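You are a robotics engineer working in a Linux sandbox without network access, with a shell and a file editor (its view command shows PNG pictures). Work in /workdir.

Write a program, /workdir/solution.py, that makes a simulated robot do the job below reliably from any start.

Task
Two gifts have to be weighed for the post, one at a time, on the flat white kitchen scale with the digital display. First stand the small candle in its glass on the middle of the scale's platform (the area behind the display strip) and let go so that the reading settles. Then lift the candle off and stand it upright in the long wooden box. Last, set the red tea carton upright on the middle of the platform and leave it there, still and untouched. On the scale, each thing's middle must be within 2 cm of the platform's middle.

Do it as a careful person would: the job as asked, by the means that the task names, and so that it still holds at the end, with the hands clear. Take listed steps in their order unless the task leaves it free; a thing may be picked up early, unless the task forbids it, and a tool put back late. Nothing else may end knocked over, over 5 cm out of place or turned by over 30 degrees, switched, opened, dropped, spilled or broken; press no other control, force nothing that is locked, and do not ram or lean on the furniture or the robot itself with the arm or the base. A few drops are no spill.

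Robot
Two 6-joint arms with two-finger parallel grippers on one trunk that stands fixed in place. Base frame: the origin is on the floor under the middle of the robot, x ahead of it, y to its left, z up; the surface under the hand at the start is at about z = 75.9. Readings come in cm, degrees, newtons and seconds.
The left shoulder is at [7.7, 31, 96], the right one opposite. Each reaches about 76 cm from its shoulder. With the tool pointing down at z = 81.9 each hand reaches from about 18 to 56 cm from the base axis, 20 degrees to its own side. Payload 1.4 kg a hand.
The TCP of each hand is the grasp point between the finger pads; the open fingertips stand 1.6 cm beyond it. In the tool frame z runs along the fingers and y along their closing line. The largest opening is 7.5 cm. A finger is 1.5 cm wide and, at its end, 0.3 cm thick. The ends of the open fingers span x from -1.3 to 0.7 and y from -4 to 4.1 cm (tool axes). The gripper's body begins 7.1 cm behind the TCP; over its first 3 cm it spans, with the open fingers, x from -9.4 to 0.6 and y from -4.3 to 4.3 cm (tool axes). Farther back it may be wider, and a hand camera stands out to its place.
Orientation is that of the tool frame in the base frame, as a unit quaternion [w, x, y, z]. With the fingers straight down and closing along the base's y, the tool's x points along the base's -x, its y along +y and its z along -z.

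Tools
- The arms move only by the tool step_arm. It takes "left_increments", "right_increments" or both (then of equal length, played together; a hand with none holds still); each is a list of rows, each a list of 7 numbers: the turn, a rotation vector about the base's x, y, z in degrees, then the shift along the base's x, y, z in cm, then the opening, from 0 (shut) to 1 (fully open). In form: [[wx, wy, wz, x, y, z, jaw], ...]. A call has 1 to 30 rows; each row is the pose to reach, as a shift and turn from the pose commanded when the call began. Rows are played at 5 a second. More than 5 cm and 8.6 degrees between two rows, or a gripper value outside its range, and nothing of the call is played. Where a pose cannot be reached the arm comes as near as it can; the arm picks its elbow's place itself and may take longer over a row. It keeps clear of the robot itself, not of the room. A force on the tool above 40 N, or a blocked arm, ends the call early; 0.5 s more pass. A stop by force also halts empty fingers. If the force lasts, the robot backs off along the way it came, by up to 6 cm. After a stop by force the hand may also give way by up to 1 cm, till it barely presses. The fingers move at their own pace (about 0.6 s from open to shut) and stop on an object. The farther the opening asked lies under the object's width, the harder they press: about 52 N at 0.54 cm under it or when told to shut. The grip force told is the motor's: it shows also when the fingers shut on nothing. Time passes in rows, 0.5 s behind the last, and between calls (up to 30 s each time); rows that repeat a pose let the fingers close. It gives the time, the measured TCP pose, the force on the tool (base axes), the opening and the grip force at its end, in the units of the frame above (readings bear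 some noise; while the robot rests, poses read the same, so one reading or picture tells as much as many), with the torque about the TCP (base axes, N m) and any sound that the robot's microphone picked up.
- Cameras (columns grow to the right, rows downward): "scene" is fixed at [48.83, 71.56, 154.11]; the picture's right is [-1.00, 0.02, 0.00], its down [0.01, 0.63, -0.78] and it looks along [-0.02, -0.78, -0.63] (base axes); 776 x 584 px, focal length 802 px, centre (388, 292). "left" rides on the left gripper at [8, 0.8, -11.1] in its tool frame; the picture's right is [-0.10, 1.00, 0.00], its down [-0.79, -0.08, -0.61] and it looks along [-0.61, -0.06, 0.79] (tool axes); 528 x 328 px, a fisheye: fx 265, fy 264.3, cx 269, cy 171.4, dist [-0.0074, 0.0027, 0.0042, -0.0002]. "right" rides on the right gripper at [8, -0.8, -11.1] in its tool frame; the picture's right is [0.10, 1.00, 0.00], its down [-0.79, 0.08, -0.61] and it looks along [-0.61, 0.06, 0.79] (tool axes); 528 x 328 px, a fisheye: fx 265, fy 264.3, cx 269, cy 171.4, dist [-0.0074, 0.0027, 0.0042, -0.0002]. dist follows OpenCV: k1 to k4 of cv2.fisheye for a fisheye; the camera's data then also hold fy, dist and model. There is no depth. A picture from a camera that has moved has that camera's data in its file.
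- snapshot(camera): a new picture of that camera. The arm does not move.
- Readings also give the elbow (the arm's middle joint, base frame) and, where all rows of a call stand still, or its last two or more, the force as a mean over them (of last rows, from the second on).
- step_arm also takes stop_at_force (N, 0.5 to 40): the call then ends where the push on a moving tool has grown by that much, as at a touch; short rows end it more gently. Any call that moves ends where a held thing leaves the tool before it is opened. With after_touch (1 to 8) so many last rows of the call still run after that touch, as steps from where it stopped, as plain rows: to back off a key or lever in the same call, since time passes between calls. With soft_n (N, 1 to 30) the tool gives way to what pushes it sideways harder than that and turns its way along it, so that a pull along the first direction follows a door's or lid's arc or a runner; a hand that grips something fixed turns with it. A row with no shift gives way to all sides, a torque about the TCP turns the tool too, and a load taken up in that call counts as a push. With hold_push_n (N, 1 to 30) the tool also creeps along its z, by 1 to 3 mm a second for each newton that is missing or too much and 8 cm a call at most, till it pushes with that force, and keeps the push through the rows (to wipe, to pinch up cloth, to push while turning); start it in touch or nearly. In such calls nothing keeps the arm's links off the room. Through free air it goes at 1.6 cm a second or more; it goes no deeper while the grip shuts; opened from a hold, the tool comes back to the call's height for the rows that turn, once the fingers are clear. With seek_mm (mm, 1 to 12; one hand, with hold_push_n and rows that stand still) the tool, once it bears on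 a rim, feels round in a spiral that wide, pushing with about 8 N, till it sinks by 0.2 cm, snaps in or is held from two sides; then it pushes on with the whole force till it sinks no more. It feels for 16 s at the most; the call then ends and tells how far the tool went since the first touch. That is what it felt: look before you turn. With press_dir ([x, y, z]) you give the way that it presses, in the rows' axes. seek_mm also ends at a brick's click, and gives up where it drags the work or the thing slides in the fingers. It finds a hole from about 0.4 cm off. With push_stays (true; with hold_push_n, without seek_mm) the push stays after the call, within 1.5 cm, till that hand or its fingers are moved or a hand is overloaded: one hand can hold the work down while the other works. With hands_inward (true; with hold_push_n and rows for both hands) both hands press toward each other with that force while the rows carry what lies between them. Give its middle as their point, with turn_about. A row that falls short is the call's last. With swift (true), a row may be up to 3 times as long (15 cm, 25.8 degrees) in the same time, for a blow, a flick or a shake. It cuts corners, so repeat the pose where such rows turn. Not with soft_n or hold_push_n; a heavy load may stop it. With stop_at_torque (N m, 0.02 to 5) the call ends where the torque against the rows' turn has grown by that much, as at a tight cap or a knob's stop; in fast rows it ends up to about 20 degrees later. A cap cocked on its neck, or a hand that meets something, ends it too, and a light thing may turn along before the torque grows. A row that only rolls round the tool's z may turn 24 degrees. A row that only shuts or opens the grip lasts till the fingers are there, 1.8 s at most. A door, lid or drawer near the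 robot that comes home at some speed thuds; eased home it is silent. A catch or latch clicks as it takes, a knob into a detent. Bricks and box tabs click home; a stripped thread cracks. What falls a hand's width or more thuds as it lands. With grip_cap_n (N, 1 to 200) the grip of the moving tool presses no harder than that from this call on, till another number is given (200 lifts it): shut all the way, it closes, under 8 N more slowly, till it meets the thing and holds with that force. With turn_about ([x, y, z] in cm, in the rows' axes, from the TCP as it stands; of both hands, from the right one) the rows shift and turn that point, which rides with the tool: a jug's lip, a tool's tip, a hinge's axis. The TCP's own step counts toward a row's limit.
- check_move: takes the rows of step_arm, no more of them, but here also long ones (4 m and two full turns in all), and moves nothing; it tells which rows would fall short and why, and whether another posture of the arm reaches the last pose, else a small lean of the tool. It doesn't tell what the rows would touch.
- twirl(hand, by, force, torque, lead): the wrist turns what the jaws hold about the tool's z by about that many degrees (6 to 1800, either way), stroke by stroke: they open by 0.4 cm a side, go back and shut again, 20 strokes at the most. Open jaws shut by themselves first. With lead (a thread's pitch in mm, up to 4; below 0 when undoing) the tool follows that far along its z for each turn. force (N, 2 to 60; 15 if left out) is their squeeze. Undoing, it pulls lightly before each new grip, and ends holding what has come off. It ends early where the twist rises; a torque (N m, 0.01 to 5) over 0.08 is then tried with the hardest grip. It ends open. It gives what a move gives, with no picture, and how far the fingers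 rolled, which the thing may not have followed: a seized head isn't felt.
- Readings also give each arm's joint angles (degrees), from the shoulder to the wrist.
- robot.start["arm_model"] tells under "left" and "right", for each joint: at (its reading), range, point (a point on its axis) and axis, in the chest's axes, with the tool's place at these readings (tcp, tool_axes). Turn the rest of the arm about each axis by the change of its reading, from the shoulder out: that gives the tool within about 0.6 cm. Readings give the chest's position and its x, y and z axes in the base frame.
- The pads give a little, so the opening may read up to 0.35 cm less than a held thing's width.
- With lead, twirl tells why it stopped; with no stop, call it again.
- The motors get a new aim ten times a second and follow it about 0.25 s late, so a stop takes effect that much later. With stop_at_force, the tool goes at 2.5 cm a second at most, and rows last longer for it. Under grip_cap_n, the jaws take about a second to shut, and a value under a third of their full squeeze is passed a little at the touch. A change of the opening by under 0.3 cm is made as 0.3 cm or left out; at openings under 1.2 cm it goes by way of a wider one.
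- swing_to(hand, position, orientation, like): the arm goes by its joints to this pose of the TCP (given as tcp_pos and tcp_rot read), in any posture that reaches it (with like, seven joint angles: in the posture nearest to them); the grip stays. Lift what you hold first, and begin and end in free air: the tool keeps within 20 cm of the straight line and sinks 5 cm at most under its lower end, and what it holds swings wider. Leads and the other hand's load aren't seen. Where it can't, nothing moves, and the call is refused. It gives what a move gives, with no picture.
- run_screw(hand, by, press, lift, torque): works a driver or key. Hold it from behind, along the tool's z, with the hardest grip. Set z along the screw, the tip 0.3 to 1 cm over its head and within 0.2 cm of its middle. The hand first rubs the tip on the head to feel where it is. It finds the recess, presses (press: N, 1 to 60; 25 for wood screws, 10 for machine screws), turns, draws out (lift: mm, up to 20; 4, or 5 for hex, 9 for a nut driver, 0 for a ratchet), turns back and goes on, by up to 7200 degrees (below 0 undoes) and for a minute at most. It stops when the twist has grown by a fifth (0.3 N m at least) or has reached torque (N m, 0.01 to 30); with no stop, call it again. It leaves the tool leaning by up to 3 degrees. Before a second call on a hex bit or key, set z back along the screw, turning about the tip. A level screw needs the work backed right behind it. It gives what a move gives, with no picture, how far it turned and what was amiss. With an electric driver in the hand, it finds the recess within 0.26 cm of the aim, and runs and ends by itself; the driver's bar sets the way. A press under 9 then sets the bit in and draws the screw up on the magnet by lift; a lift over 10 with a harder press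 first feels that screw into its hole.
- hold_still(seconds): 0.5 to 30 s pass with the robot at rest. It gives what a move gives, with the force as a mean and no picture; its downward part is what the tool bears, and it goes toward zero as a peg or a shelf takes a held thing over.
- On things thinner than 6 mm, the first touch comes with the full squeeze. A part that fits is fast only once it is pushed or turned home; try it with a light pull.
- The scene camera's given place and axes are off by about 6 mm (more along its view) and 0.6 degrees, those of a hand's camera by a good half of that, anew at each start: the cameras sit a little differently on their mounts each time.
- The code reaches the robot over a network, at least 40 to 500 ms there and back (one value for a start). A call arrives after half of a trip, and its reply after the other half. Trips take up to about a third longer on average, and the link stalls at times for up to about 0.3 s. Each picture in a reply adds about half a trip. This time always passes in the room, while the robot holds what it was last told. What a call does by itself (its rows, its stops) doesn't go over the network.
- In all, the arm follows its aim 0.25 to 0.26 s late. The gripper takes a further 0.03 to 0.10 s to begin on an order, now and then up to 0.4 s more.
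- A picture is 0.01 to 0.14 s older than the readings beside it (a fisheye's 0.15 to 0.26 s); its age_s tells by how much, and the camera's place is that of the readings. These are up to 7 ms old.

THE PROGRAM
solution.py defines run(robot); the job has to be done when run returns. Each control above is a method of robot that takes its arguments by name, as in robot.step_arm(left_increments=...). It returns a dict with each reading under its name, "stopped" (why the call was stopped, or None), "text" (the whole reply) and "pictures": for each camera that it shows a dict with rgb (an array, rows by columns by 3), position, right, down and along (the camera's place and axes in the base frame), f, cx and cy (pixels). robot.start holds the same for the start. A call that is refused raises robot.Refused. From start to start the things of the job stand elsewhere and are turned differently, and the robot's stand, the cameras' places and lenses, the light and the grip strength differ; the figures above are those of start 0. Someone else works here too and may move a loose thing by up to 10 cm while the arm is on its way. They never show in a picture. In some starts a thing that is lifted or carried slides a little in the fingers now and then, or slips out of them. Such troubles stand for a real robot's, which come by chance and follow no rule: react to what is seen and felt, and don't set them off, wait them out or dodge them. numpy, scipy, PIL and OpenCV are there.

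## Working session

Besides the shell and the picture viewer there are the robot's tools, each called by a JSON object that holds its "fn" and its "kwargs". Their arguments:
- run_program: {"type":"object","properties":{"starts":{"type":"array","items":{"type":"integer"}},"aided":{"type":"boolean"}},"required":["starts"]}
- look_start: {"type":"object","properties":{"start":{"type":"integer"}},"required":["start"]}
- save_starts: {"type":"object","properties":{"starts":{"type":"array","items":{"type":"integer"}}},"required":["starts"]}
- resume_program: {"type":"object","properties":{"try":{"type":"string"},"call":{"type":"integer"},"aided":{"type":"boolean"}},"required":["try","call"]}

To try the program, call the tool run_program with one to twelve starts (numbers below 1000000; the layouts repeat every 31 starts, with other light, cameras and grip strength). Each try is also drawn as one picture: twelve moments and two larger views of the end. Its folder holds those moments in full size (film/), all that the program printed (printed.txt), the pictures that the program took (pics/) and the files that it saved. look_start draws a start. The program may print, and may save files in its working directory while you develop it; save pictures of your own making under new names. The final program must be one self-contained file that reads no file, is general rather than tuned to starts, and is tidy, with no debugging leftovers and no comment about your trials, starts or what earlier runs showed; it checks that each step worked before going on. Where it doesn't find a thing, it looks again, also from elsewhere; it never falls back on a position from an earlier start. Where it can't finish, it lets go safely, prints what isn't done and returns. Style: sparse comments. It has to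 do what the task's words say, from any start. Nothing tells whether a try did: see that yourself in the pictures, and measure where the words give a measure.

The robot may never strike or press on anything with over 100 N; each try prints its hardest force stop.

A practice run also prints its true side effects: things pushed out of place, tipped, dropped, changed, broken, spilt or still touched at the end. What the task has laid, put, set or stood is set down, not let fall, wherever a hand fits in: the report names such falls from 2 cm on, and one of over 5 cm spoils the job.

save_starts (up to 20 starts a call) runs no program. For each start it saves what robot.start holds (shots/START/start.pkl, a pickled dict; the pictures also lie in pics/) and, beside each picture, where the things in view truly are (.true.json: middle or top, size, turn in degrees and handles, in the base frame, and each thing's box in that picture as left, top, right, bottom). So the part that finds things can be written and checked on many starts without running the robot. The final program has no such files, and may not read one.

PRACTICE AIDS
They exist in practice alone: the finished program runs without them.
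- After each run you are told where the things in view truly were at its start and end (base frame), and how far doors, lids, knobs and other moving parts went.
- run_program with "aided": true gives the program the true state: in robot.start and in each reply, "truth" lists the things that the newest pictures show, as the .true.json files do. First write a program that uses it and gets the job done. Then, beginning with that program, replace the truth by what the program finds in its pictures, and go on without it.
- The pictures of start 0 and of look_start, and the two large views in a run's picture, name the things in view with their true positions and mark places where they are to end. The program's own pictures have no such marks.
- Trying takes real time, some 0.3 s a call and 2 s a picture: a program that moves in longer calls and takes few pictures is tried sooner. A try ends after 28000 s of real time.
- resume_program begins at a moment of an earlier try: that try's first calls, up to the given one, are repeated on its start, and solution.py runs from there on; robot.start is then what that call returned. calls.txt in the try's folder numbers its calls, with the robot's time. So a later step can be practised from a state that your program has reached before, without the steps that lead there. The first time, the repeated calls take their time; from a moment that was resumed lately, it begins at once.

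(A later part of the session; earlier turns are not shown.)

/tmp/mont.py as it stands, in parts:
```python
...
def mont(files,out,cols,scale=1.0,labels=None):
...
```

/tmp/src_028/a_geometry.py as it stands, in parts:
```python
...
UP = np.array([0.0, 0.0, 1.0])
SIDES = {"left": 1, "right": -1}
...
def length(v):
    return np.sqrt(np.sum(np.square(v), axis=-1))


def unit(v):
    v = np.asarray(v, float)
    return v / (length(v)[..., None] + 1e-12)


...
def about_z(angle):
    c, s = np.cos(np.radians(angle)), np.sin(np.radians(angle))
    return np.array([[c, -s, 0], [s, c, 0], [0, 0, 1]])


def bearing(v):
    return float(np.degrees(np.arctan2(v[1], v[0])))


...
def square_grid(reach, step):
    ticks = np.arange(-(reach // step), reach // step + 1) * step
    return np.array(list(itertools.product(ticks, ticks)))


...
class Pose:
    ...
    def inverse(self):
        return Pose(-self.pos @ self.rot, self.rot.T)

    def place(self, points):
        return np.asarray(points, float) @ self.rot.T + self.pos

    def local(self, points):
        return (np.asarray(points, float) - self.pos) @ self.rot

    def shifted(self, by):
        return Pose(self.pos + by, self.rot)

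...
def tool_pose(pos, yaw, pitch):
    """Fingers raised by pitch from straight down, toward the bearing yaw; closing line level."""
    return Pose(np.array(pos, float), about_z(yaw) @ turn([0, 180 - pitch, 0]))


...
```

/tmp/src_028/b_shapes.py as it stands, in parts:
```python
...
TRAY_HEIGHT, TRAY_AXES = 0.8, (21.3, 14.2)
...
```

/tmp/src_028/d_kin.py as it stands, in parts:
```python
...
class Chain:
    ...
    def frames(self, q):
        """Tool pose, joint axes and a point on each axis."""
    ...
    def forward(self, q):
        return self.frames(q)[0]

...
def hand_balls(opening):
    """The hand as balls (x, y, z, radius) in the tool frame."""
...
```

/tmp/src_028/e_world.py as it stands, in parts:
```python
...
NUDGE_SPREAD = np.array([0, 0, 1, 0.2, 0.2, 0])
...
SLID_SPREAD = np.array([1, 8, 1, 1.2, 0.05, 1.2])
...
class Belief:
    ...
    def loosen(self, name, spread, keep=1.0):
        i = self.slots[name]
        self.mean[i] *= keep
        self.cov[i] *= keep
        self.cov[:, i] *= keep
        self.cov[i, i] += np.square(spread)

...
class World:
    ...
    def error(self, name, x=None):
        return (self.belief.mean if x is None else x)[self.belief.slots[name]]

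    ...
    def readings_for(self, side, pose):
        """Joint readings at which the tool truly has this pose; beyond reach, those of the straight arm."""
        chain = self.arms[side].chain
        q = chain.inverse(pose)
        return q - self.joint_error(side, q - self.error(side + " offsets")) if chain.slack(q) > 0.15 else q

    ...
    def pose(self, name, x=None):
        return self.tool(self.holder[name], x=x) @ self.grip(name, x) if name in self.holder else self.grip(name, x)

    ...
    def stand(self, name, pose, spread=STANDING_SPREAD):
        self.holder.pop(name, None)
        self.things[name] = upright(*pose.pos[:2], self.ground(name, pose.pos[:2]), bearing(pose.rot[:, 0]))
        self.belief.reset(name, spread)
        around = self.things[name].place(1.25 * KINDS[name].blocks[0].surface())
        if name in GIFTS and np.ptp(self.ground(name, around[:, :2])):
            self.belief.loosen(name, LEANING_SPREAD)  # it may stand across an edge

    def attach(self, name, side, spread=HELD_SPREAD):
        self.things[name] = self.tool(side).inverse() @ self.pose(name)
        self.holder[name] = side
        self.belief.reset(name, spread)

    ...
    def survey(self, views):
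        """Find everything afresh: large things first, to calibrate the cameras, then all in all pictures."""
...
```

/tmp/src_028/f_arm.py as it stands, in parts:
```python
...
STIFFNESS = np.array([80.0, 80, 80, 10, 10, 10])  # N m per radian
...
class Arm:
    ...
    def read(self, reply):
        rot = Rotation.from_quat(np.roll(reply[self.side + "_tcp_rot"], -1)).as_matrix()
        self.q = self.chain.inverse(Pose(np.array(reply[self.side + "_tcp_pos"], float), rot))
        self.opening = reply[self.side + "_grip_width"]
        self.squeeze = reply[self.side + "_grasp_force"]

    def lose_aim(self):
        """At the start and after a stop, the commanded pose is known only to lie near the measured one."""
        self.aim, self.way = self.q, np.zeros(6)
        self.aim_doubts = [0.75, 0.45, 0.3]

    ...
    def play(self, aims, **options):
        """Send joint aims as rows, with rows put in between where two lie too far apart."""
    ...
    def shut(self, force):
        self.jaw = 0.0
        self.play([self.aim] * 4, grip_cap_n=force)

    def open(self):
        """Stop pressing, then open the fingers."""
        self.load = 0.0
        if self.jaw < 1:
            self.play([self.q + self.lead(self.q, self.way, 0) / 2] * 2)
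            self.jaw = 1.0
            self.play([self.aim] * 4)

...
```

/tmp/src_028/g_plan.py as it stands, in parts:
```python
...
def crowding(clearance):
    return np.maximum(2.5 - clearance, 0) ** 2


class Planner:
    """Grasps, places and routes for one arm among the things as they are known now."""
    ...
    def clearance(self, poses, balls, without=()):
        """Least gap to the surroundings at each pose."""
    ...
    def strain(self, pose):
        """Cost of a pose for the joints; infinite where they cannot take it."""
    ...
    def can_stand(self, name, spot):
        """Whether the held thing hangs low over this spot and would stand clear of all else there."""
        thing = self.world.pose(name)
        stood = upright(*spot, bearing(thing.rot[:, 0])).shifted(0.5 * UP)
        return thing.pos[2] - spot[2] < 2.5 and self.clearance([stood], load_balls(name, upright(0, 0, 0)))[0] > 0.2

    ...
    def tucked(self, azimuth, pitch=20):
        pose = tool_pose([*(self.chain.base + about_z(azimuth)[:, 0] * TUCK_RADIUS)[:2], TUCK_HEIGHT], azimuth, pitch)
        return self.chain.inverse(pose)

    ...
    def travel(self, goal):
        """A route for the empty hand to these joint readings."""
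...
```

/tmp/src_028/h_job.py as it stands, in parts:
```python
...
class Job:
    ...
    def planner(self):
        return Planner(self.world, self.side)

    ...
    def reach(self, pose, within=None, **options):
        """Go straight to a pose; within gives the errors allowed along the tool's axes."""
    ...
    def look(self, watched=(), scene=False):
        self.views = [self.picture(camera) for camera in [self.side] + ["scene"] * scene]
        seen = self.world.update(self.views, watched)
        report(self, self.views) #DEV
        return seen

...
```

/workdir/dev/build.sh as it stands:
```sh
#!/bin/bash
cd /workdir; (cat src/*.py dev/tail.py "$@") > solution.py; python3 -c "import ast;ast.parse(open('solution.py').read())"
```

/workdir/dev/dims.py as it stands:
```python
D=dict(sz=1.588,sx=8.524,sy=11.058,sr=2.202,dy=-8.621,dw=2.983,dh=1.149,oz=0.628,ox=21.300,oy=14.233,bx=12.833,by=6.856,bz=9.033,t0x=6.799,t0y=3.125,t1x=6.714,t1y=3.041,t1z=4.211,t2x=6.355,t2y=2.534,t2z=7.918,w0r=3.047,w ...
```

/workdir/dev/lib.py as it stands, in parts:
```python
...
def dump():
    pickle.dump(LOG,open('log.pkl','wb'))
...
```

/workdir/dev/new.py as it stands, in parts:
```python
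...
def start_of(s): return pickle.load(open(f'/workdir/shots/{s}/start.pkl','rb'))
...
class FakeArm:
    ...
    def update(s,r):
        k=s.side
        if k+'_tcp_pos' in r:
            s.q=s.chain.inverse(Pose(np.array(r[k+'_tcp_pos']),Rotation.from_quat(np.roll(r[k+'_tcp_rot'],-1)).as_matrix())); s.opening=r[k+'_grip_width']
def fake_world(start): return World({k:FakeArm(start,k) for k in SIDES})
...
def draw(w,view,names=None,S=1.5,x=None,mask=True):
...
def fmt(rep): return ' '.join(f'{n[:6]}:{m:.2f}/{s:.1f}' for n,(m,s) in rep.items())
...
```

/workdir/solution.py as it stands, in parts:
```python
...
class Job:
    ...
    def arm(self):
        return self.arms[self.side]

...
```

```bash
cd /workdir; cat src/c_camera.py src/d_kin.py; cat dev/new.py dev/ev.py | head -80
```

```text
# ---------------------------------------------------------------- pictures

def sample(image, uv):
    flat = np.asarray(uv, np.float32).reshape(-1, 2)
    padded = np.vstack([flat, np.zeros((512 - len(flat) % 512, 2), np.float32)]).reshape(-1, 512, 2)
    values = cv2.remap(image, padded, None, cv2.INTER_LINEAR, borderMode=cv2.BORDER_CONSTANT)
    return values.reshape(-1, *image.shape[2:])[:len(flat)].reshape(*np.shape(uv)[:-1], *image.shape[2:])


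class View:
    """A picture, the camera's pose, and which of its pixels the robot leaves free."""

    def __init__(self, name, picture):
        self.name = name
        self.rgb = np.asarray(picture["rgb"], np.uint8)
        self.lab = cv2.cvtColor(self.rgb.astype(np.float32) / 255, cv2.COLOR_RGB2Lab)
        u, _, vt = np.linalg.svd(np.c_[picture["right"], picture["down"], picture["along"]])
        self.given = self.pose = Pose(np.array(picture["position"], float), u @ vt)
        self.focal = np.array([picture["f"], picture.get("fy", picture["f"])])
        self.centre = np.array([picture["cx"], picture["cy"]]) - 0.5
        self.lens = np.r_[picture["dist"][::-1], 1] if picture.get("model") == "fisheye" else None
        self.free = np.zeros(self.rgb.shape[:2], np.uint8)
        self.free[3:-3, 3:-3] = 1
        if self.lens is not None:
            rows, cols = np.indices(self.free.shape)
            self.free[np.hypot(cols - self.centre[0], rows - self.centre[1]) > 0.98 * self.focal[0]] = 0
        self.cache = {}

    def posed(self, pose):
        other = copy.copy(self)
        other.pose = pose
        return other

    def project(self, points):
        q = self.pose.local(points)
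        if self.lens is None:
            return q[..., :2] / np.maximum(q[..., 2:], 1e-2) * self.focal + self.centre
        off_axis = length(q[..., :2]) + 1e-9
        angle = np.arctan2(off_axis, q[..., 2])
        bent = angle * np.polyval(self.lens, np.minimum(angle, 1.5) ** 2)
        return q[..., :2] * (bent / off_axis)[..., None] * self.focal + self.centre

    def slopes(self, points):
        """Pixels per cm along each base axis: points by 2 by 3."""
        uv = self.project(points)
        return np.stack([(self.project(points + 0.01 * e) - uv) / 0.01 for e in np.eye(3)], -1)

    def pixels_per_cm(self, point):
        return self.focal[0] / length(point - self.pose.pos)

    def cover(self, mask, corners, margin=0):
        """Clear the pixels of a convex solid."""
        corners = corners[self.pose.local(corners)[:, 2] > 0.5]
        if len(corners) > 2:
            hull = cv2.convexHull(np.clip(self.project(corners), -4000, 4000).round().astype(np.int32))
            cv2.fillConvexPoly(mask, hull, 0)
            if margin:
                cv2.polylines(mask, [hull], True, 0, 2 * margin)

    def edges(self, rows):
        """Pixels and outward normals of an outline."""
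        uv = self.project(rows[:, :3])
        along = unit(self.project(rows[:, :3] + 0.05 * rows[:, 3:6]) - uv)
        normal = np.c_[-along[:, 1], along[:, 0]]
        normal[np.sum(normal * (uv - self.project(rows[:, 6:9])), -1) < 0] *= -1
        return uv, normal

    def contrast(self, uv, normal, tint, blur):
        """Height of the colour step across each edge point, in Lab units."""
        blur = float(np.clip(2 ** (round(2 * np.log2(blur)) / 2), 1, 11))
        if blur not in self.cache:
            soft = cv2.GaussianBlur(self.lab, (0, 0), blur) * (blur * 2.5 / 8)
            self.cache[blur] = cv2.Sobel(soft, -1, 1, 0), cv2.Sobel(soft, -1, 0, 1)
        gx, gy = (sample(g, uv) for g in self.cache[blur])
        nx, ny = normal[..., :1].astype(np.float32), normal[..., 1:].astype(np.float32)
        across, along = gx * nx + gy * ny, gy * nx - gx * ny
        tint = tint.astype(np.float32)
        signed = -np.sum(across * tint, -1) - np.abs(np.sum(along * tint, -1))
        return np.maximum(np.where(tint.any(-1), signed, length(across) - length(along)), 0)

    def colour(self, name):
        """Mask of the pixels that may have this colour."""
        if name not in self.cache:
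            light, a, b = cv2.split(cv2.GaussianBlur(self.lab, (0, 0), 1.5))
            chroma, hue = np.hypot(a, b), np.degrees(np.arctan2(b, a))
            self.cache[name] = {
                "white": (light > 45) & (chroma < 22),
                "wood": (chroma > 20) & (hue > 50) & (hue < 108),
                "red": (chroma > 25) & (hue > 10) & (hue < 52),
                "wax": (light > 30) & (chroma > 7) & (chroma < 55) & (hue > 40) & (hue < 115),
                "black": light < 50,
                "glare": light > 96,
            }[name].astype(np.float32)
        return self.cache[name]


def sureness(contrast):
    return contrast / (contrast + 6)


# ---------------------------------------------------------------- the arms' build

LEAST_BEND = 17.5  # a straighter elbow lets the hand sag and sway


class Chain:
    """Kinematics of one arm, from the robot's own arm model."""

    def __init__(self, start, side):
        model = start["arm_model"][side]
        chest = Pose(np.array(start["chest position"], float), np.array(start["chest axes"], float).T)
        self.joints = [i for i, axis in enumerate(model["axis"]) if any(axis)]
        self.at = np.array(model["at"])[self.joints]
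        self.low, self.high = np.array(model["range"])[self.joints].T
        self.axes = unit(np.array(model["axis"])[self.joints] @ chest.rot.T)
        self.points = chest.place(np.array(model["point"])[self.joints])
        u, _, vt = np.linalg.svd(np.array(model["tool_axes"]).T)
        self.tool = chest @ Pose(np.array(model["tcp"], float), u @ vt)

        tool, _, p = self.frames([0, 0, 90, 0, 90, 0])
        self.base = np.array([*p[0, :2], p[1, 2]])
        self.sign = np.sign(self.axes[0, 2])
        self.shoulder_out, self.upper_arm = p[1, 0] - p[0, 0], p[2, 2] - p[1, 2]
        forearm = (p[3] - p[2])[::2]
        self.forearm, self.forearm_kink = length(forearm), np.radians(bearing(forearm))
        self.wrist_link = p[4, 0] - p[3, 0]
        self.wrist = tool.local(p[3] + [self.wrist_link, 0, 0])

    def frames(self, q):
        """Tool pose, joint axes and a point on each axis."""
        moved = Pose(np.zeros(3), np.eye(3))
        axes, points = [], []
        for axis, point, angle in zip(self.axes, self.points, q - self.at):
            axes.append(moved.rot @ axis)
            points.append(moved.place(point))
            rot = turn(axis * angle)
            moved = moved @ Pose(point - rot @ point, rot)
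        return moved @ self.tool, np.array(axes), np.array(points)

    def forward(self, q):
        return self.frames(q)[0]

    def inverse(self, pose):
        """Joint angles with the elbow up."""
        wrist = pose.place(self.wrist) - self.base
        azimuth = np.arctan2(wrist[1], wrist[0])
        out = np.array([np.cos(azimuth), np.sin(azimuth), 0])
        across = np.array([-out[1], out[0], 0])
        x, _, z = pose.rot.T
        dip = np.arctan2(z @ out, z[2]) % (2 * np.pi)
        r = wrist @ out - self.shoulder_out - self.wrist_link * np.sin(dip)
        h = wrist[2] - self.wrist_link * np.cos(dip)
        a, b = self.upper_arm, self.forearm
        elbow = np.arccos(np.clip((r * r + h * h - a * a - b * b) / (2 * a * b), -1, 1))
        shoulder = np.arctan2(r, h) - np.arctan2(b * np.sin(elbow), a + b * np.cos(elbow))
        elbow += self.forearm_kink
        unrolled = np.cos(dip) * out - np.sin(dip) * UP
        roll = np.arctan2(-unrolled @ pose.rot[:, 1], unrolled @ x)
        swing = np.arcsin(np.clip(z @ across, -1, 1))
        q = [self.sign * azimuth, shoulder, elbow, dip - shoulder - elbow,
             np.pi / 2 - self.sign * swing, self.sign * roll]
        return np.degrees(q)

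    def room(self, q):
        """Degrees left to the nearest joint limit."""
        return min((q - self.low).min(), (self.high - q).min())

    def bend(self, q):
        return max(q[2] - np.degrees(self.forearm_kink), 0)

    def slack(self, q):
        """Reach left before the elbow is straight."""
        return (self.upper_arm + self.forearm) * (1 - np.cos(np.radians(self.bend(q) / 2)))

    def within_limits(self, q):
        """The nearest joint angles in range, with the elbow short of straight."""
        too_straight = max(np.degrees(self.forearm_kink) + LEAST_BEND - q[2], 0)
        return np.clip(q + too_straight * np.array([0, -0.5, 1, -0.5, 0, 0]), self.low + 0.3, self.high - 0.3)

    def can_follow(self, path):
        """Whether a path keeps off the joints' limits, once it has left those at which it begins."""
        fits = [self.room(q) > 1 and self.slack(q) > 0.3 for q in path]
        return fits[-1] and fits == sorted(fits)


# A finger by slices along the tool's z: (z, x of its far edge, thickness there, thickness at its back).
FINGER = np.array([(1.6, -0.7, 0.3, 0.3), (0, -1.9, 0.5, 0.5), (-2, -3.6, 0.9, 1.0), (-3.5, -5.4, 1.1, 1.6),
                   (-4.6, -7.5, 1.3, 2.0), (-5.1, -9.4, 1.5, 2.3), (-6.3, -9.4, 1.5, 2.5)])
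FINGER_BACK = 0.65


def finger_slice(z, opening, sign):
    far, thin, thick = (np.interp(-z, -FINGER[:, 0], FINGER[:, k]) for k in (1, 2, 3))
    return np.array([(x, sign * (opening / 2 + y), z)
                     for x, y in ((FINGER_BACK, 0), (far, 0), (FINGER_BACK, thick), (far, thin))])


def hand_solids(opening):
    """Corners of the hand's convex parts, in the tool frame."""
    solids = [np.vstack([finger_slice(z, opening, sign) for z in pair])
              for sign in (-1, 1) for pair in zip(FINGER[:, 0], FINGER[1:, 0])]
    wide = max(4.4, opening / 2 + 2.5)
    solids += [np.array(list(itertools.product((x0, x1), (-y, y), (z0, z1)))) for x0, x1, y, z0, z1 in
               ((-9.4, 0.65, wide, -7.0, -6.2), (-9.4, 0.65, 4.4, -8.5, -7), (-7.3, -1.5, 2.9, -24, -7),
                (-13.5, -7, 3.6, -20.5, -13), (-2, 8, 0.8, -12.5, -10.8), (7.1, 10.1, 1.8, -13.4, -10.4))]
    return solids


def hand_balls(opening):
    """The hand as balls (x, y, z, radius) in the tool frame."""
    balls = []
    for z, sign in itertools.product(np.linspace(1.6, -6.3, 11), (-1, 1)):
        corners = finger_slice(z, opening, sign)
        for back, far in (corners[:2], corners[2:]):
            balls += [(*point, 0) for point in np.linspace(back, far, 2 + int(-far[0] / 2))]
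    balls += itertools.product((0.6, -4.4, -9.4), np.linspace(-4.3, 4.3, 7), (-6.2, -8), [0])
    balls += [(-4.4, 0, z, 2.9) for z in np.arange(-10, -19, -2.0)] + [(-10, 0, -16.6, 4.5)]
    balls += [(x, 0, -11.6, 1.0) for x in np.arange(-1, 8, 1.2)] + [(8.6, y, -11.9, 1.6) for y in (-0.6, 0.6)]
    return np.array(balls, float)


import os; os.environ["OMP_NUM_THREADS"]=os.environ["OPENBLAS_NUM_THREADS"]="1"
import sys,pickle,json,glob,os,time; sys.path.insert(0,'/workdir')
from mont import mont
exec(open('/workdir/dev/dims.py').read())
for _f in sorted(glob.glob('/workdir/src/*.py')): exec(compile(open(_f).read(),_f,'exec'))
np.set_printoptions(precision=2,suppress=True,linewidth=170)
def start_of(s): return pickle.load(open(f'/workdir/shots/{s}/start.pkl','rb'))
def log_of(run): return pickle.load(open(f'/workdir/runs/{run}/log.pkl','rb'))
NAMES={'jar candle':'candle','tea box':'carton','peg box':'box','kitchen scale':'scale','oval tray':'tray','table pepper shaker':'shaker','table salt shaker':'second shaker','battery table lamp':'lamp','napkin holder':'napkins'}
def true_things(truth,complete=True):
    W={}
    for t in truth:
        if t['name'] in NAMES and 'centre' in t: W[NAMES[t['name']]]=np.array([*t['centre'][:2],t['yaw']])
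    for t in truth:
        if t['name']=='peg box' and 'top' in t: W.setdefault('box',np.array([*t['top'][:2],t['yaw']]))
        if t['name']=='kitchen scale pan': W.setdefault('scale',np.array([*(np.array(t['top'])-about_z(t['yaw'])@[0,1.8,0])[:2],t['yaw']]))
    if complete:
        c=W['candle']; R=about_z(c[2]+135)[:2,:2]
        for n,p in {'tray':(79.2,10.6,-85),'shaker':(78.3,-3.7,-135),'second shaker':(83.1,-.3,-135),'lamp':(86.3,9.2,-135),'napkins':(73.5,19.1,-95)}.items():
            W.setdefault(n,np.r_[c[:2]+R@(np.array(p[:2])-[73.3,7.6]),p[2]+c[2]+135])
    return W
def shot_truth(s): return true_things([t for c in ('scene','left','right') for t in json.load(open(f'/workdir/shots/{s}/pics/000_{c}.true.json'))['things']])
class FakeArm:
    def __init__(s,start,side): s.side=side; s.chain=Chain(start,side); s.update(start)
    def update(s,r):
        k=s.side
        if k+'_tcp_pos' in r:
            s.q=s.chain.inverse(Pose(np.array(r[k+'_tcp_pos']),Rotation.from_quat(np.roll(r[k+'_tcp_rot'],-1)).as_matrix())); s.opening=r[k+'_grip_width']
def fake_world(start): return World({k:FakeArm(start,k) for k in SIDES})
def put_truth(w,T,spread=None):
    for n in KINDS:
        if n in T: w.stand(n,upright(T[n][0],T[n][1],0,T[n][2]),STANDING_SPREAD if spread is None else spread)
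def draw(w,view,names=None,S=1.5,x=None,mask=True):
    x=w.belief.mean if x is None else x
    im=view.rgb[...,::-1].copy()
    if mask:
        c,_=cv2.findContours(view.free,cv2.RETR_LIST,cv2.CHAIN_APPROX_NONE); cv2.drawContours(im,c,-1,(255,0,255),1)
    im=cv2.resize(im,None,fx=S,fy=S,interpolation=cv2.INTER_CUBIC)
    for t in w.traces(view,names or list(w.things),x):
        for u in (w.projected(view,t,x)[0]+.5)*S-.5: cv2.circle(im,tuple(np.clip(np.round(u*8),-999,99999).astype(int).tolist()),10,(255,0,0),-1,cv2.LINE_AA,3)
    return im
def views_of(run):
    L=log_of(run); w=fake_world(L[0][1])
    for tag,r in L:
        for a in w.arms.values(): a.update(r)
        for cam,p in r.get('pictures',{}).items():
            if tag!='start': yield w,w.view(cam,p),r
def fmt(rep): return ' '.join(f'{n[:6]}:{m:.2f}/{s:.1f}' for n,(m,s) in rep.items())
def rebuild():
    exec(compile(open('/workdir/src/b_shapes.py').read(),'b','exec'),globals())
def dim_tables(keys):
    out={}
    for k in keys:
        D[k]+=.001; rebuild(); out[k]=(dict(D),SCALE_FACE.copy(),TRAY_EDGE.copy()); D[k]-=.001
    rebuild(); return out
def dim_normal(w,v,names,keys,tabs,reach=2.5,info=0,pull=0):
    global D,SCALE_FACE,TRAY_EDGE
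    x,cov=w.belief.mean,w.belief.cov; H=np.zeros((len(keys),)*2); g=np.zeros(len(keys)); C=np.zeros((len(keys),len(x))); base=(D,SCALE_FACE,TRAY_EDGE)
    for t in w.traces(v,names,x):
        pose=w.outlined(v,t.name,x); cam=v.posed(w.camera(v,x))
        f=lambda: finger_outline(v.opening) if t.name=='fingers' else KINDS[t.name].outline(pose.local(cam.pose.pos))
        R0=f(); idx=np.array([np.abs(R0[:,:6]-r[:6]).sum(1).argmin() for r in t.rows])
        uv,n,sl=w.projected(v,t,x); sl=np.einsum('ni,nij->nj',n,sl); J=np.zeros((len(uv),len(keys)))
        for i,k in enumerate(keys):
            D,SCALE_FACE,TRAY_EDGE=tabs[k]; R=f()
            if R.shape==R0.shape: J[:,i]=((cam.project(pose.place(R[idx,:3]))-uv)*n).sum(1)/.001
        D,SCALE_FACE,TRAY_EDGE=base; J[np.abs(J)>300]=0
        o=np.linspace(-reach,reach,33); c=v.contrast(uv+o[:,None,None]*n,n,t.rows[:,9:],1); b=c.argmax(0)
        wt=sureness(c.max(0))**2*(np.abs(b-16)<16)/1.5/(1+(3*o[b]/reach)**2)
        H+=J.T@(J*wt[:,None]); g+=J.T@(wt*o[b]); C+=J.T@(sl*wt[:,None]); info=info+sl.T@(sl*wt[:,None]); pull=pull+sl.T@(wt*o[b])
    m,P=w.prior; post=np.linalg.solve(np.eye(len(x))+P@info,P); dx=m+post@(pull+info@(x-m))-x
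    return H-C@post@C.T,g-C@dx
_ff=World.fine_fit
def _fine(s,*a): s.prior=(s.belief.mean.copy(),s.belief.cov.copy()); return _ff(s,*a)
World.fine_fit=_fine
def save_dims(): open('/workdir/dev/dims.py','w').write('D=dict('+','.join(f'{k}={v:.3f}' for k,v in D.items())+')\n')
cv2.setNumThreads(1)
def plot(P,title='',size=(500,380)):
    """P: list of (x,y,bgr,marker)"""
    im=np.full((size[1],size[0],3),255,np.uint8); X=np.array([p[:2] for p in P],float); lo=np.minimum(X.min(0),0)-.05; hi=np.maximum(X.max(0),0)+.05
```

```bash
cd /workdir; cat > /tmp/r510.py <<'E'
exec(open('/workdir/dev/new.py').read())
from PIL import Image
def note(*a): print(*a)
start=start_of(510); w=fake_world(start)
mounts={}
def camp(j): 
    u,_,vt=np.linalg.svd(np.c_[j['right'],j['down'],j['along']]); return Pose(np.array(j['position'],float),u@vt)
for s in SIDES: mounts[s]=w.arms[s].chain.forward(w.arms[s].q).inverse()@camp(start['pictures'][s])
d='/workdir/runs/028_start510/pics/'
def pic(n):
    j=json.load(open(d+n+'.json')); j['rgb']=np.array(Image.open(d+n+'.png').convert('RGB')); return j
def view(n,opening=7.5):
    j=pic(n); cam=n[4:]
    if cam!='scene':
        a=w.arms[cam]; a.q=a.chain.inverse(camp(j)@mounts[cam].inverse()); a.opening=opening
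    return w.view(cam,j)
def park(s):
    w.arms[s].q=Planner(w,s).tucked(55*SIDES[s])
park('left');park('right')
V=[view('004_scene'),view('006_left'),view('009_left')]; park('left'); V+=[view('013_right'),view('015_right')]; park('right')
w.survey(V)
def show(V,seen=None):
    for v in V: print('  ',v.name,fmt(v.matches))
    p=w.pose('carton'); print('  carton',p.pos,bearing(p.rot[:,0]),'tilt',np.degrees(np.arccos(p.rot[2,2])),w.error('carton'))
w.stand('candle',w.pose('box'))
for g in (['078_left'],['080_left','081_scene'],['083_left','084_scene'],['085_left','086_scene'],['088_left','089_scene'],['091_left'],['095_left'],['098_left']):
    V=[view(n) for n in g]; w.belief.loosen('carton',NUDGE_SPREAD); w.update(V,['carton']); print(g); show(V)
w.attach('carton','left')
V=[view('101_left',6.0),view('102_scene')]; w.update(V,[]); show(V)
pickle.dump((w.things,w.holder,w.belief.mean,w.belief.cov,w.posture,w.mount_known),open('/tmp/w510.pkl','wb')) if 0 else None
import copy
for op in (5.8,5.3):
    w0=copy.deepcopy(w)
    view('104_left',op); w.attach('carton','left',SLID_SPREAD); show([])
    V=[view('104_left',op),view('105_scene')]; print(w.update(V,[])); show(V)
    p=w.pose('carton').pos; print('can stand',Planner(w,'left').can_stand('carton',np.r_[p[:2],76]))
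    mont([draw(w,v) for v in V],f'/tmp/o{op}.png',2)
    w=w0
E
python3 /tmp/r510.py 2>&1 | grep -v "^find" | cut -c1-200
```

```text
['078_left']
   left scale:0.55/0.4 box:0.80/0.4 carton:0.80/0.3 tray:0.40/0.7 lamp:0.75/0.8 shaker:0.73/1.0 second:0.87/0.7 napkin:0.52/0.6
  carton [40.87 -9.85 76.01] 135.3923665209903 tilt 0.0001491589230927886 [-0.    0.   -0.41 -0.1  -0.1   0.01]
MOVED candle [-0.18 68.13 33.65  0.  ] [ 0.4  65.66 31.6   0.  ]
['080_left', '081_scene']
   left scale:0.45/0.4 box:0.81/0.4 carton:0.80/0.3 lamp:0.72/0.8 shaker:0.74/1.0 second:0.87/0.7 napkin:0.53/0.6 candle:0.86/0.1
   scene scale:0.82/1.0 box:0.73/0.9 carton:0.71/1.0 tray:0.77/0.9 lamp:0.49/1.0 shaker:0.87/1.0 second:0.90/1.0 napkin:0.48/1.0 candle:0.74/0.8
  carton [40.8  -9.81 76.01] 135.54684781862963 tilt 0.00018751170742453108 [ 0.    0.   -0.25 -0.17 -0.06  0.01]
MOVED carton [ -0.05  40.35 -10.26 133.45] [  0.73  45.53 -16.18 134.75]
['083_left', '084_scene']
   left scale:0.79/0.6 carton:0.64/1.0 tray:0.72/0.4 shaker:0.74/1.0 second:0.67/0.6 napkin:0.56/0.5
   scene scale:0.82/1.0 box:0.71/1.0 carton:0.73/1.0 tray:0.77/0.9 lamp:0.48/1.0 shaker:0.87/1.0 second:0.90/1.0 napkin:0.47/1.0 candle:0.74/0.8
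  carton [ 45.42 -16.    76.12] 133.70827152116567 tilt 0.6775497062382144 [ 0.46 -0.5  -1.04 -0.11  0.18  0.12]
['085_left', '086_scene']
   left scale:0.80/0.6 carton:0.65/1.0 tray:0.73/0.4 shaker:0.57/1.0 second:0.66/0.6 napkin:0.58/0.5
   scene scale:0.82/1.0 box:0.71/1.0 carton:0.72/1.0 tray:0.77/0.9 lamp:0.48/1.0 shaker:0.87/1.0 second:0.90/1.0 napkin:0.47/1.0 candle:0.74/0.8
  carton [ 45.4  -15.96  76.12] 133.6336736341172 tilt 0.5567029768488778 [ 0.41 -0.37 -1.12 -0.13  0.22  0.12]
['088_left', '089_scene']
   left scale:0.85/0.3 carton:0.73/0.9 tray:0.64/0.5 shaker:0.48/0.5 second:0.51/0.5 napkin:0.58/0.9
   scene scale:0.82/1.0 box:0.71/1.0 carton:0.73/1.0 tray:0.77/0.9 lamp:0.48/1.0 shaker:0.86/1.0 second:0.90/1.0 napkin:0.46/1.0 candle:0.75/0.8
  carton [ 45.38 -15.84  76.12] 133.7742228443594 tilt 0.8132332675235692 [ 0.58 -0.57 -0.98 -0.15  0.34  0.12]
['091_left']
   left scale:0.83/0.3 carton:0.83/0.9 tray:0.72/0.4 shaker:0.61/0.4 second:0.87/0.5 napkin:0.54/0.8
  carton [ 45.31 -15.88  76.14] 133.1085328979851 tilt 0.7507048764880371 [ 0.53 -0.53 -1.64 -0.22  0.3   0.14]
['095_left']
   left scale:0.81/0.2 carton:0.81/0.9 tray:0.69/0.4 shaker:0.49/0.3 second:0.68/0.5 napkin:0.55/0.9
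  carton [ 45.42 -15.83  76.15] 133.3181660017175 tilt 0.7900993346456989 [ 0.53 -0.59 -1.43 -0.11  0.36  0.15]
['098_left']
   left scale:0.76/0.2 carton:0.82/0.7 tray:0.65/0.4 napkin:0.55/0.9
  carton [ 45.43 -15.79  76.15] 133.12832946534462 tilt 0.7594253233850928 [ 0.49 -0.58 -1.62 -0.1   0.39  0.15]
   left scale:0.80/0.2 carton:0.80/0.6 tray:0.66/0.4 napkin:0.64/1.0
   scene scale:0.82/1.0 box:0.71/1.0 carton:0.64/0.6 tray:0.77/0.9 lamp:0.49/1.0 shaker:0.86/1.0 second:0.90/1.0 napkin:0.48/1.0 candle:0.74/0.8
  carton [ 44.76 -15.16  77.72] 132.90098382721314 tilt 0.8268762983804036 [ 0.29 -0.34  0.25 -0.03 -0.06  0.09]
  carton [ 44.93 -15.03  78.63] 133.64045062627463 tilt 0.8796392372693426 [ 0. -0.  0. -0. -0.  0.]
{'scale': np.float64(1.0), 'carton': np.float64(0.7094017094017094), 'tray': np.float64(0.859375), 'napkins': np.float64(1.0), 'box': np.float64(1.0), 'lamp': np.float64(0.9473684210526315), 'shaker':
   left scale:0.80/0.2 carton:0.77/0.6 tray:0.67/0.4 napkin:0.66/1.0
   scene scale:0.82/1.0 box:0.71/1.0 carton:0.67/0.7 tray:0.77/0.9 lamp:0.48/0.9 shaker:0.86/1.0 second:0.90/1.0 napkin:0.46/1.0 candle:0.75/0.8
  carton [ 44.95 -15.05  76.16] 133.25345492417264 tilt 1.3159462540465319 [-0.29 -0.35  0.55  1.4  -0.02  2.07]
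can stand True
  carton [ 44.93 -15.03  78.63] 133.64045062627463 tilt 0.8796392372693426 [ 0. -0.  0. -0. -0.  0.]
{'scale': np.float64(1.0), 'carton': np.float64(0.717948717948718), 'tray': np.float64(0.859375), 'napkins': np.float64(1.0), 'box': np.float64(1.0), 'lamp': np.float64(0.9473684210526315), 'shaker': 
   left scale:0.80/0.2 carton:0.77/0.5 tray:0.67/0.5 napkin:0.66/1.0
   scene scale:0.82/1.0 box:0.71/1.0 carton:0.67/0.7 tray:0.77/0.9 lamp:0.48/0.9 shaker:0.86/1.0 second:0.90/1.0 napkin:0.46/1.0 candle:0.75/0.8
  carton [ 44.95 -15.05  76.18] 133.4661868666395 tilt 1.0932466049511929 [-0.23 -0.37  0.26  1.4  -0.02  2.05]
can stand True
```

```bash
cd /workdir; python3 - <<'E'
import json,pickle
for c in ('scene',):
    for t in json.load(open(f'shots/500/pics/000_{c}.true.json'))['things']: print({k:v for k,v in t.items() if k not in('box',)})
from PIL import Image
import glob
f=sorted(glob.glob('runs/028_start500/pics/*scene.png')); print(f)
a=Image.open(f[1]); b=Image.open(f[-1]); W=Image.new('RGB',(1552,584)); W.paste(a,(0,0)); W.paste(b,(776,0)); W.save('/tmp/m500.png')
E
```

```text
{'name': 'jar candle', 'centre': [76.9, 11.1, 80.1], 'size': [7.0, 7.0, 6.6], 'yaw': -135.0, 'tilt': 0, 'foot_top_z': [76.8, 83.4]}
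{'name': 'kitchen scale pan', 'top': [57.8, -3.0, 77.8], 'size': [14.6, 14.0], 'yaw': -45.0}
{'name': 'peg box', 'top': [31.2, 11.6, 76.7], 'size': [24.6, 12.6], 'yaw': -29.0}
{'name': 'tea box', 'centre': [70.0, -19.1, 79.9], 'size': [14.0, 6.6, 7.8], 'yaw': -135.0, 'tilt': 0, 'foot_top_z': [76.0, 83.8]}
{'name': 'peg box', 'centre': [31.2, 11.6, 80.5], 'size': [26.0, 14.0, 9.0], 'yaw': -29.0, 'tilt': 0, 'foot_top_z': [76.0, 85.0]}
{'name': 'kitchen scale tare button', 'centre': [54.4, -14.2, 77.9], 'handles': [[54.4, -14.2, 78.1]], 'moves': 'slides', 'axis': [0.0, 0.0, -1.0], 'now': -0.0, 'shut_open': [0.0, 0.2]}
{'name': 'kitchen scale', 'centre': [56.6, -4.2, 76.9], 'size': [17.0, 22.0, 1.8], 'yaw': -45.0, 'tilt': 0, 'foot_top_z': [76.0, 77.8]}
{'name': 'wad of napkins', 'centre': [76.2, 22.7, 83.6], 'size': [11.5, 1.5, 12.5], 'yaw': -95.0, 'tilt': 0, 'foot_top_z': [77.4, 89.9]}
{'name': 'wad of napkins', 'centre': [77.9, 22.2, 84.0], 'size': [11.5, 1.5, 13.3], 'yaw': -95.0, 'tilt': 0, 'foot_top_z': [77.4, 90.7]}
{'name': 'napkin holder', 'centre': [77.1, 22.6, 81.8], 'size': [10.0, 4.8, 10.0], 'yaw': -95.0, 'tilt': 0, 'foot_top_z': [76.8, 86.8]}
['runs/028_start500/pics/000_scene.png', 'runs/028_start500/pics/004_scene.png', 'runs/028_start500/pics/021_scene.png', 'runs/028_start500/pics/023_scene.png', 'runs/028_start500/pics/026_scene.png', 'runs/028_start500/pics/040_scene.png']
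```

View /tmp/m500.png

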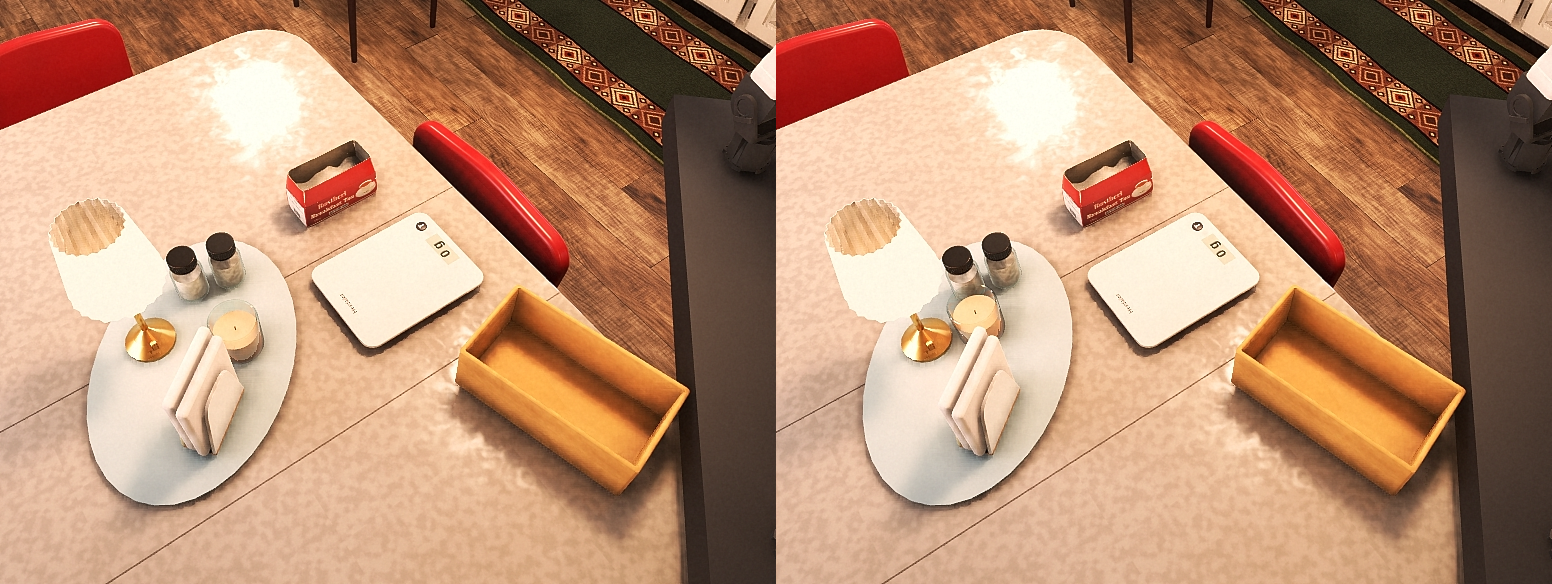

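```bash
cd /workdir; cat > /tmp/tray1.py <<'E'

def _do(self):
    w = self.world
    self.survey(("candle", "scale"))
    self.side = "left"; arm = self.arm
    tray = w.pose("tray"); note("tray", tray.pos, bearing(tray.rot[:, 0]))
    base = arm.chain.base
    toward = about_z(-25) @ unit((base - tray.pos) * (1, 1, 0))
    pl = self.planner(); pl.hand = hand_balls(0)
    best = (np.inf,)
    for xy in tray.pos[:2] + square_grid(21, 1.5):
        if np.sum((tray.local(np.r_[xy, 0])[:2] / np.subtract(TRAY_AXES, 2)) ** 2) > 1: continue
        for pitch in (20, 30, 40, 50):
            p = tool_pose([*xy, 76.8], bearing(xy - base[:2]), pitch); p = p.shifted(-1.6 * p.rot[:, 2])
            c = pl.strain(p)
            if c < np.inf:
                gaps = pl.clearance([p.shifted(UP * h) for h in (3, 6)], pl.hand, ["tray"])
                r = np.r_[xy, 0] - tray.pos * (1, 1, 0)
                c += crowding(gaps.min() - 1) + (np.cross(toward, r)[2] / 3) ** 2
                if c < best[0]: best = c, p, pitch
    note("press at", best[0], best[1].pos, best[2], toward)
    p = best[1]
    self.travel(w.readings_for("left", p.shifted(8 * UP)))
    arm.shut(20)
    self.look(scene=True)
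    self.reach(p.shifted(0.3 * UP), within=(.4, .4, .4))
    self.look(scene=True)
    for N, way in ((12, 1), (25, 1), (25, -1)):
        r = self.robot.step_arm(left_increments=[[0] * 7] * 8, hold_push_n=N, press_dir=[0, 0, -1], push_stays=False)
        note(r["text"])
        rows = [[0, 0, 0, *(way * toward * 0.3 * k).tolist(), 0] for k in [0] * 10 + list(range(1, 18))]
        r = self.robot.step_arm(left_increments=rows, hold_push_n=N, press_dir=[0, 0, -1])
        note(r["text"]); arm.read(r); arm.lose_aim()
        self.look(["tray"], scene=True)
        note("tray", w.pose("tray").pos, bearing(w.pose("tray").rot[:, 0]), "candle", w.pose("candle").pos)
    r = self.robot.step_arm(left_increments=[[0, 0, 0, 0, 0, 2 * k, 0] for k in range(1, 9)]); note(r["text"]); arm.read(r); arm.lose_aim()
    self.left_to_do = []
Job.do = _do
E
dev/build.sh /tmp/tray1.py; echo ok
```

```text
ok
```

{"fn": "run_program", "kwargs": {"starts": [4], "aided": true}}

```text
start 4: the program ran to its end; ended at 117 s after 37 calls; force stops 0; side effects: jar candle was dragged, not carried; picture: runs/030_start4/film.png
truly, at the start (base frame, cm): jar candle middle [76.9, 11.1, 80.1], turned -135.0 degrees; kitchen scale pan top [57.8, -3.0, 77.8], turned -45.0 degrees; peg box top [31.2, 11.6, 76.7], turned -29.0 degrees; tea box middle [70.0, -19.1, 79.9], turned -135.0 degrees; peg box middle [31.2, 11.6, 80.5], turned -29.0 degrees; kitchen scale tare button middle [54.4, -14.2, 77.9], slid to -0.0 (shut 0.0, open 0.2); kitchen scale middle [56.6, -4.2, 76.9], turned -45.0 degrees; wad of napkins middle [76.2, 22.7, 83.6], turned -95.0 degrees; wad of napkins middle [77.9, 22.2, 84.0], turned -95.0 degrees; napkin holder middle [77.1, 22.6, 81.8],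 turned -95.0 degrees
truly, at the end (base frame, cm): jar candle middle [76.6, 4.3, 80.1], turned -135.0 degrees; kitchen scale pan top [57.8, -3.0, 77.8], turned -45.0 degrees; tea box middle [70.0, -19.1, 79.9], turned -135.0 degrees
truly, parts that move: kitchen scale tare button slides from 0 (shut) to 2 (open) mm: -0 at the start, -0 to -0 on the way, -0 at the end
calls 38 cpu 35
```

```bash
cd /workdir; grep -v -E "^(right_|chest|left_joint|left_elbow|left joints|right joints|left_tcp_rot)" runs/030_start4/dev.txt | sed -n '/ tray \[/,$p' | grep -v -E " view | true " | cut -c1-250
```

```text
[13 t28] tray [81.97 14.05 76.  ] 94.37275753291455
[13 t28] press at 1.542382362814562 [68.77 18.76 77.83] 50 [-0.8  0.6  0. ]
[13 t28]   routes [1.86 1.89 3.13 3.16 2.24 2.46 3.34 3.73  inf  inf  inf  inf 2.43 2.97 3.46 4.24]
[14 t62]   follow left n=22 miss [-0.03  0.01  0.08] [ 1.  1. -1. -1. -1.  1.] [ 0.09 -0.04  0.42 -0.64  0.28 -0.23] 7.49
[18 t72]   follow left n=12 miss [-0.04 -0.01  0.04] [ 1.  1.  1. -1.  1.  1.] [ 0.02  0.13 -0.15  0.02  0.16  0.23] 0.0
[21 t75] time_s: 74.6
left_tcp_pos: [71.46, 17.65, 78.94]
left_contact_force: [-6.2, 2.4, 5.9]
left_mean force: [-6.63, 1.77, 5.41]
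left_ft_torque: [0.0, 0.05, -0.04]
left_grip_width: 0.0
left_grasp_force: 43.7
[22 t81] time_s: 81.1
left_tcp_pos: [71.96, 17.99, 82.53]
left_contact_force: [-0.5, -0.6, 0.9]
left_ft_torque: [-0.06, -0.1, -0.01]
left_grip_width: 0.0
left_grasp_force: 43.8
stops so far: 1
stopped in row 27 (left hand): the arm was blocked (hand on something outside); the commanded pose is now the measured one
[24 t81] tray [81.93 14.13 76.  ] 94.90980772212559 candle [76.04 10.99 76.79]
[25 t85] time_s: 84.8
left_tcp_pos: [72.82, 17.76, 82.39]
left_contact_force: [-14.3, 2.7, 18.1]
left_mean force: [-13.1, 2.21, 13.27]
left_ft_torque: [0.52, 2.93, 0.01]
left_grip_width: 0.0
left_grasp_force: 43.7
stops so far: 1
[26 t91] time_s: 90.8
left_tcp_pos: [71.82, 18.27, 85.36]
left_contact_force: [-6.4, -2.2, 25.0]
left_ft_torque: [0.61, 4.51, 0.49]
left_grip_width: 0.0
left_grasp_force: 44.2
stops so far: 1
[28 t91] MOVED candle [-0.04 75.74 11.44  0.  ] [ 0.31 76.04  4.15  0.  ]
[28 t91] tray [81.94 14.1  76.01] 94.51377697393069 candle [75.7   4.48 76.79]
[29 t95] time_s: 94.8
left_tcp_pos: [71.81, 18.29, 85.32]
left_contact_force: [-9.8, -1.6, 27.2]
left_mean force: [-9.38, -2.23, 26.11]
left_ft_torque: [0.63, 4.68, 0.51]
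left_grip_width: 0.0
left_grasp_force: 44.1
stops so far: 1
[30 t101] time_s: 100.8
left_tcp_pos: [73.89, 17.51, 82.77]
left_contact_force: [-18.1, 3.7, 27.2]
left_ft_torque: [0.75, 4.91, -0.08]
left_grip_width: 0.0
left_grasp_force: 44.0
stops so far: 1
[32 t101] tray [81.93 14.08 76.01] 94.3752544147622 candle [75.71  4.4  76.78]
[33 t104] time_s: 104.5
left_tcp_pos: [71.47, 18.23, 88.5]
left_contact_force: [0.6, 0.4, -2.2]
left_ft_torque: [-0.06, -0.07, 0.0]
left_grip_width: 0.0
left_grasp_force: 43.9
stops so far: 1
[35 t108]   routes [  1.13   6.14   6.33   6.15   6.38   6.43   8.06  15.86  16.85 119.15]
[36 t111]   follow left n=12 miss [0.16 0.05 1.19] [-1. -1.  1. -1. -1. -1.] [-0.11  1.08  0.37 -0.3  -0.58  0.19] 7.49
[36 t111]   routes [1.89 3.18 1.92 3.21 1.83 3.12 1.86 3.15 1.74 3.03 1.77 3.06 1.77 3.06 1.8  3.09]
[37 t116]   follow left n=23 miss [-0.24 -0.17  0.33] [-1. -1.  1.  1.  1. -1.] [ 0.16  0.71  0.11 -0.52  0.03  0.47] 7.49
```

View /workdir/runs/030_start4/film.png

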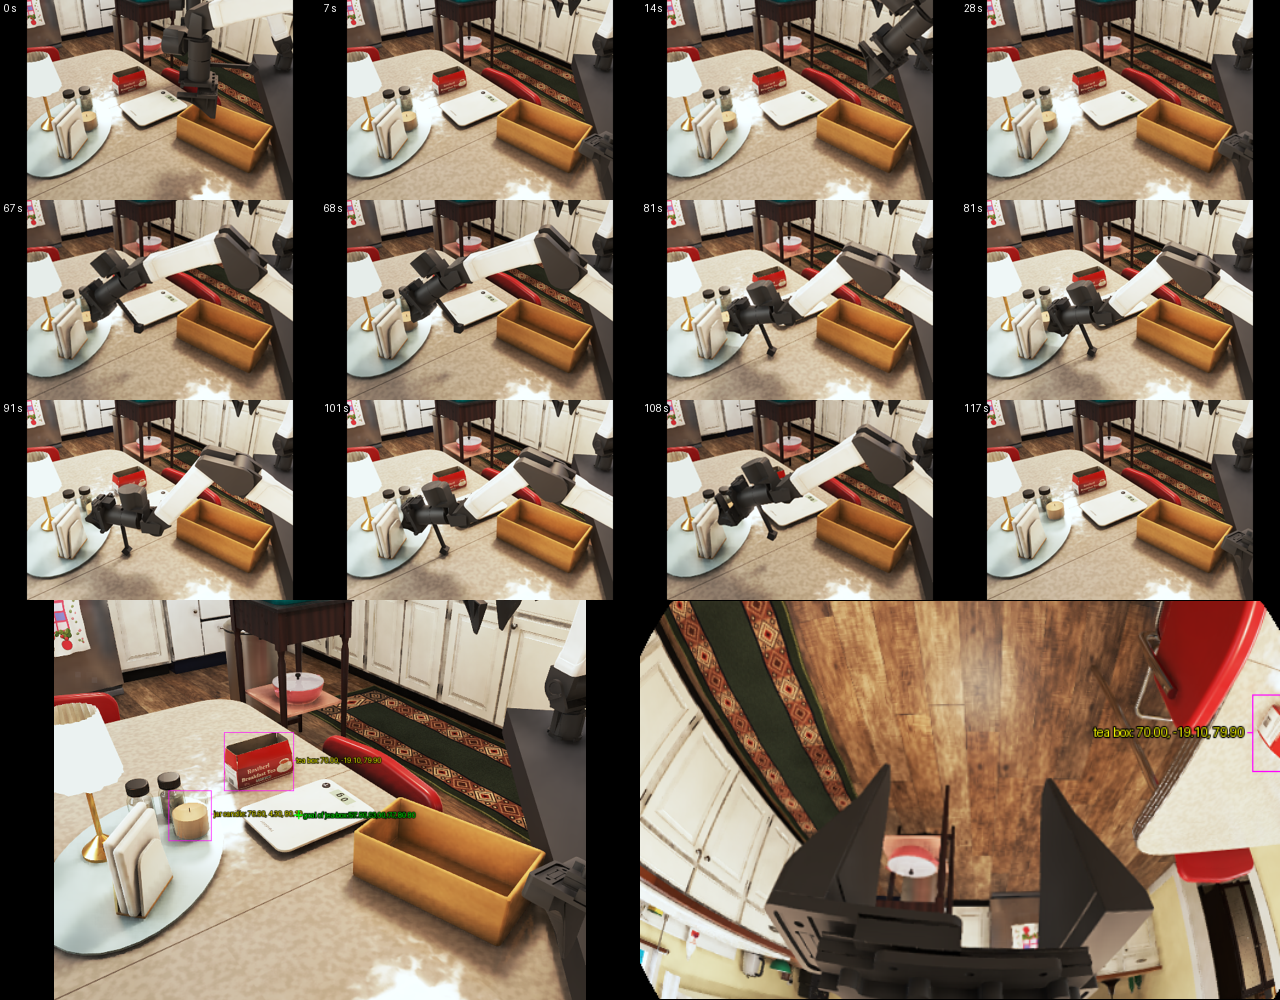

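```bash
cd /workdir; python3 - <<'E'
s=open('/tmp/tray1.py').read()
i=s.index("    for N, way in"); j=s.index("    self.left_to_do = []")
s=s[:i]+'''    q0 = w.readings_for("left", p.shifted(-0.1 * UP))
    def aim(force, shift=0):
        q = w.readings_for("left", p.shifted(-0.1 * UP + shift * toward))
        tool, axes, points = arm.chain.frames(q)
        return q + np.degrees(np.sum(axes * np.cross(tool.place([0, 0, 1.6]) - points, force), -1) / 100 / STIFFNESS)
    def state(tag):
        t = self.tool(); note(tag, "tip", t.place([0, 0, 1.6]), "pitch %.1f" % bearing(-t.rot[2, [2, 0]]), LOG[-1][1]["left_contact_force"])
    for N in (8, 14, 20):
        try:
            arm.play([aim(-UP * N * k / 6) for k in range(1, 7)]); state(f"pressed {N}")
            last = 0
            for share in (0.4, 0.7, 1.0, 1.3):
                arm.play([aim(-UP * N + toward * N * s) for s in np.linspace(last, share, 4)[1:]] ); last = share; state(f"  drag {share}")
                if length((self.tool().pos - p.pos)[:2]) > 2: break
            arm.play([arm.q] * 3)
        except Setback as e:
            state(f"stop {e}")
            arm.play([arm.q] * 3)
        self.reach(self.tool().shifted(2 * UP))
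        self.look(["tray"], scene=True)
        note("tray", w.pose("tray").pos, bearing(w.pose("tray").rot[:, 0]), "candle", w.pose("candle").pos)
        self.reach(p.shifted(1.5 * UP)); self.reach(p.shifted(0.3 * UP))
    self.reach(self.tool().shifted(10 * UP))
'''+s[j:]
s=s.replace("for pitch in (20, 30, 40, 50)","for pitch in (45, 50)")
open('/tmp/tray2.py','w').write(s)
E
dev/build.sh /tmp/tray2.py; echo ok
```

```text
ok
```

{"fn": "run_program", "kwargs": {"starts": [0], "aided": true}}

```text
start 0: the program ran to its end; ended at 113 s after 46 calls; force stops 0; side effects: none; picture: runs/031_start0/film.png
truly, at the start (base frame, cm): jar candle middle [73.3, 7.6, 80.1], turned -135.0 degrees; kitchen scale pan top [54.3, -6.5, 77.8], turned -45.0 degrees; peg box top [26.2, 8.8, 76.7], turned 95.0 degrees; tea box middle [66.5, -22.6, 79.9], turned -135.0 degrees; kitchen scale tare button middle [50.8, -17.7, 77.9], slid to -0.0 (shut 0.0, open 0.2); peg box middle [26.2, 8.8, 80.5], turned 95.0 degrees; kitchen scale middle [53.0, -7.8, 76.9], turned -45.0 degrees
truly, at the end (base frame, cm): jar candle middle [73.3, 7.6, 80.1], turned -135.0 degrees; kitchen scale pan top [54.3, -6.5, 77.8], turned -45.0 degrees; peg box top [26.2, 8.8, 76.7], turned 95.0 degrees; tea box middle [66.5, -22.6, 79.9], turned -135.0 degrees
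truly, parts that move: kitchen scale tare button slides from 0 (shut) to 2 (open) mm: -0 at the start, -0 to -0 on the way, -0 at the end; table lamp switch turns from 0 (shut) to 50 (open) degrees: 50 at the start, 50 to 50 on the way, 50 at the end
calls 47 cpu 35
```

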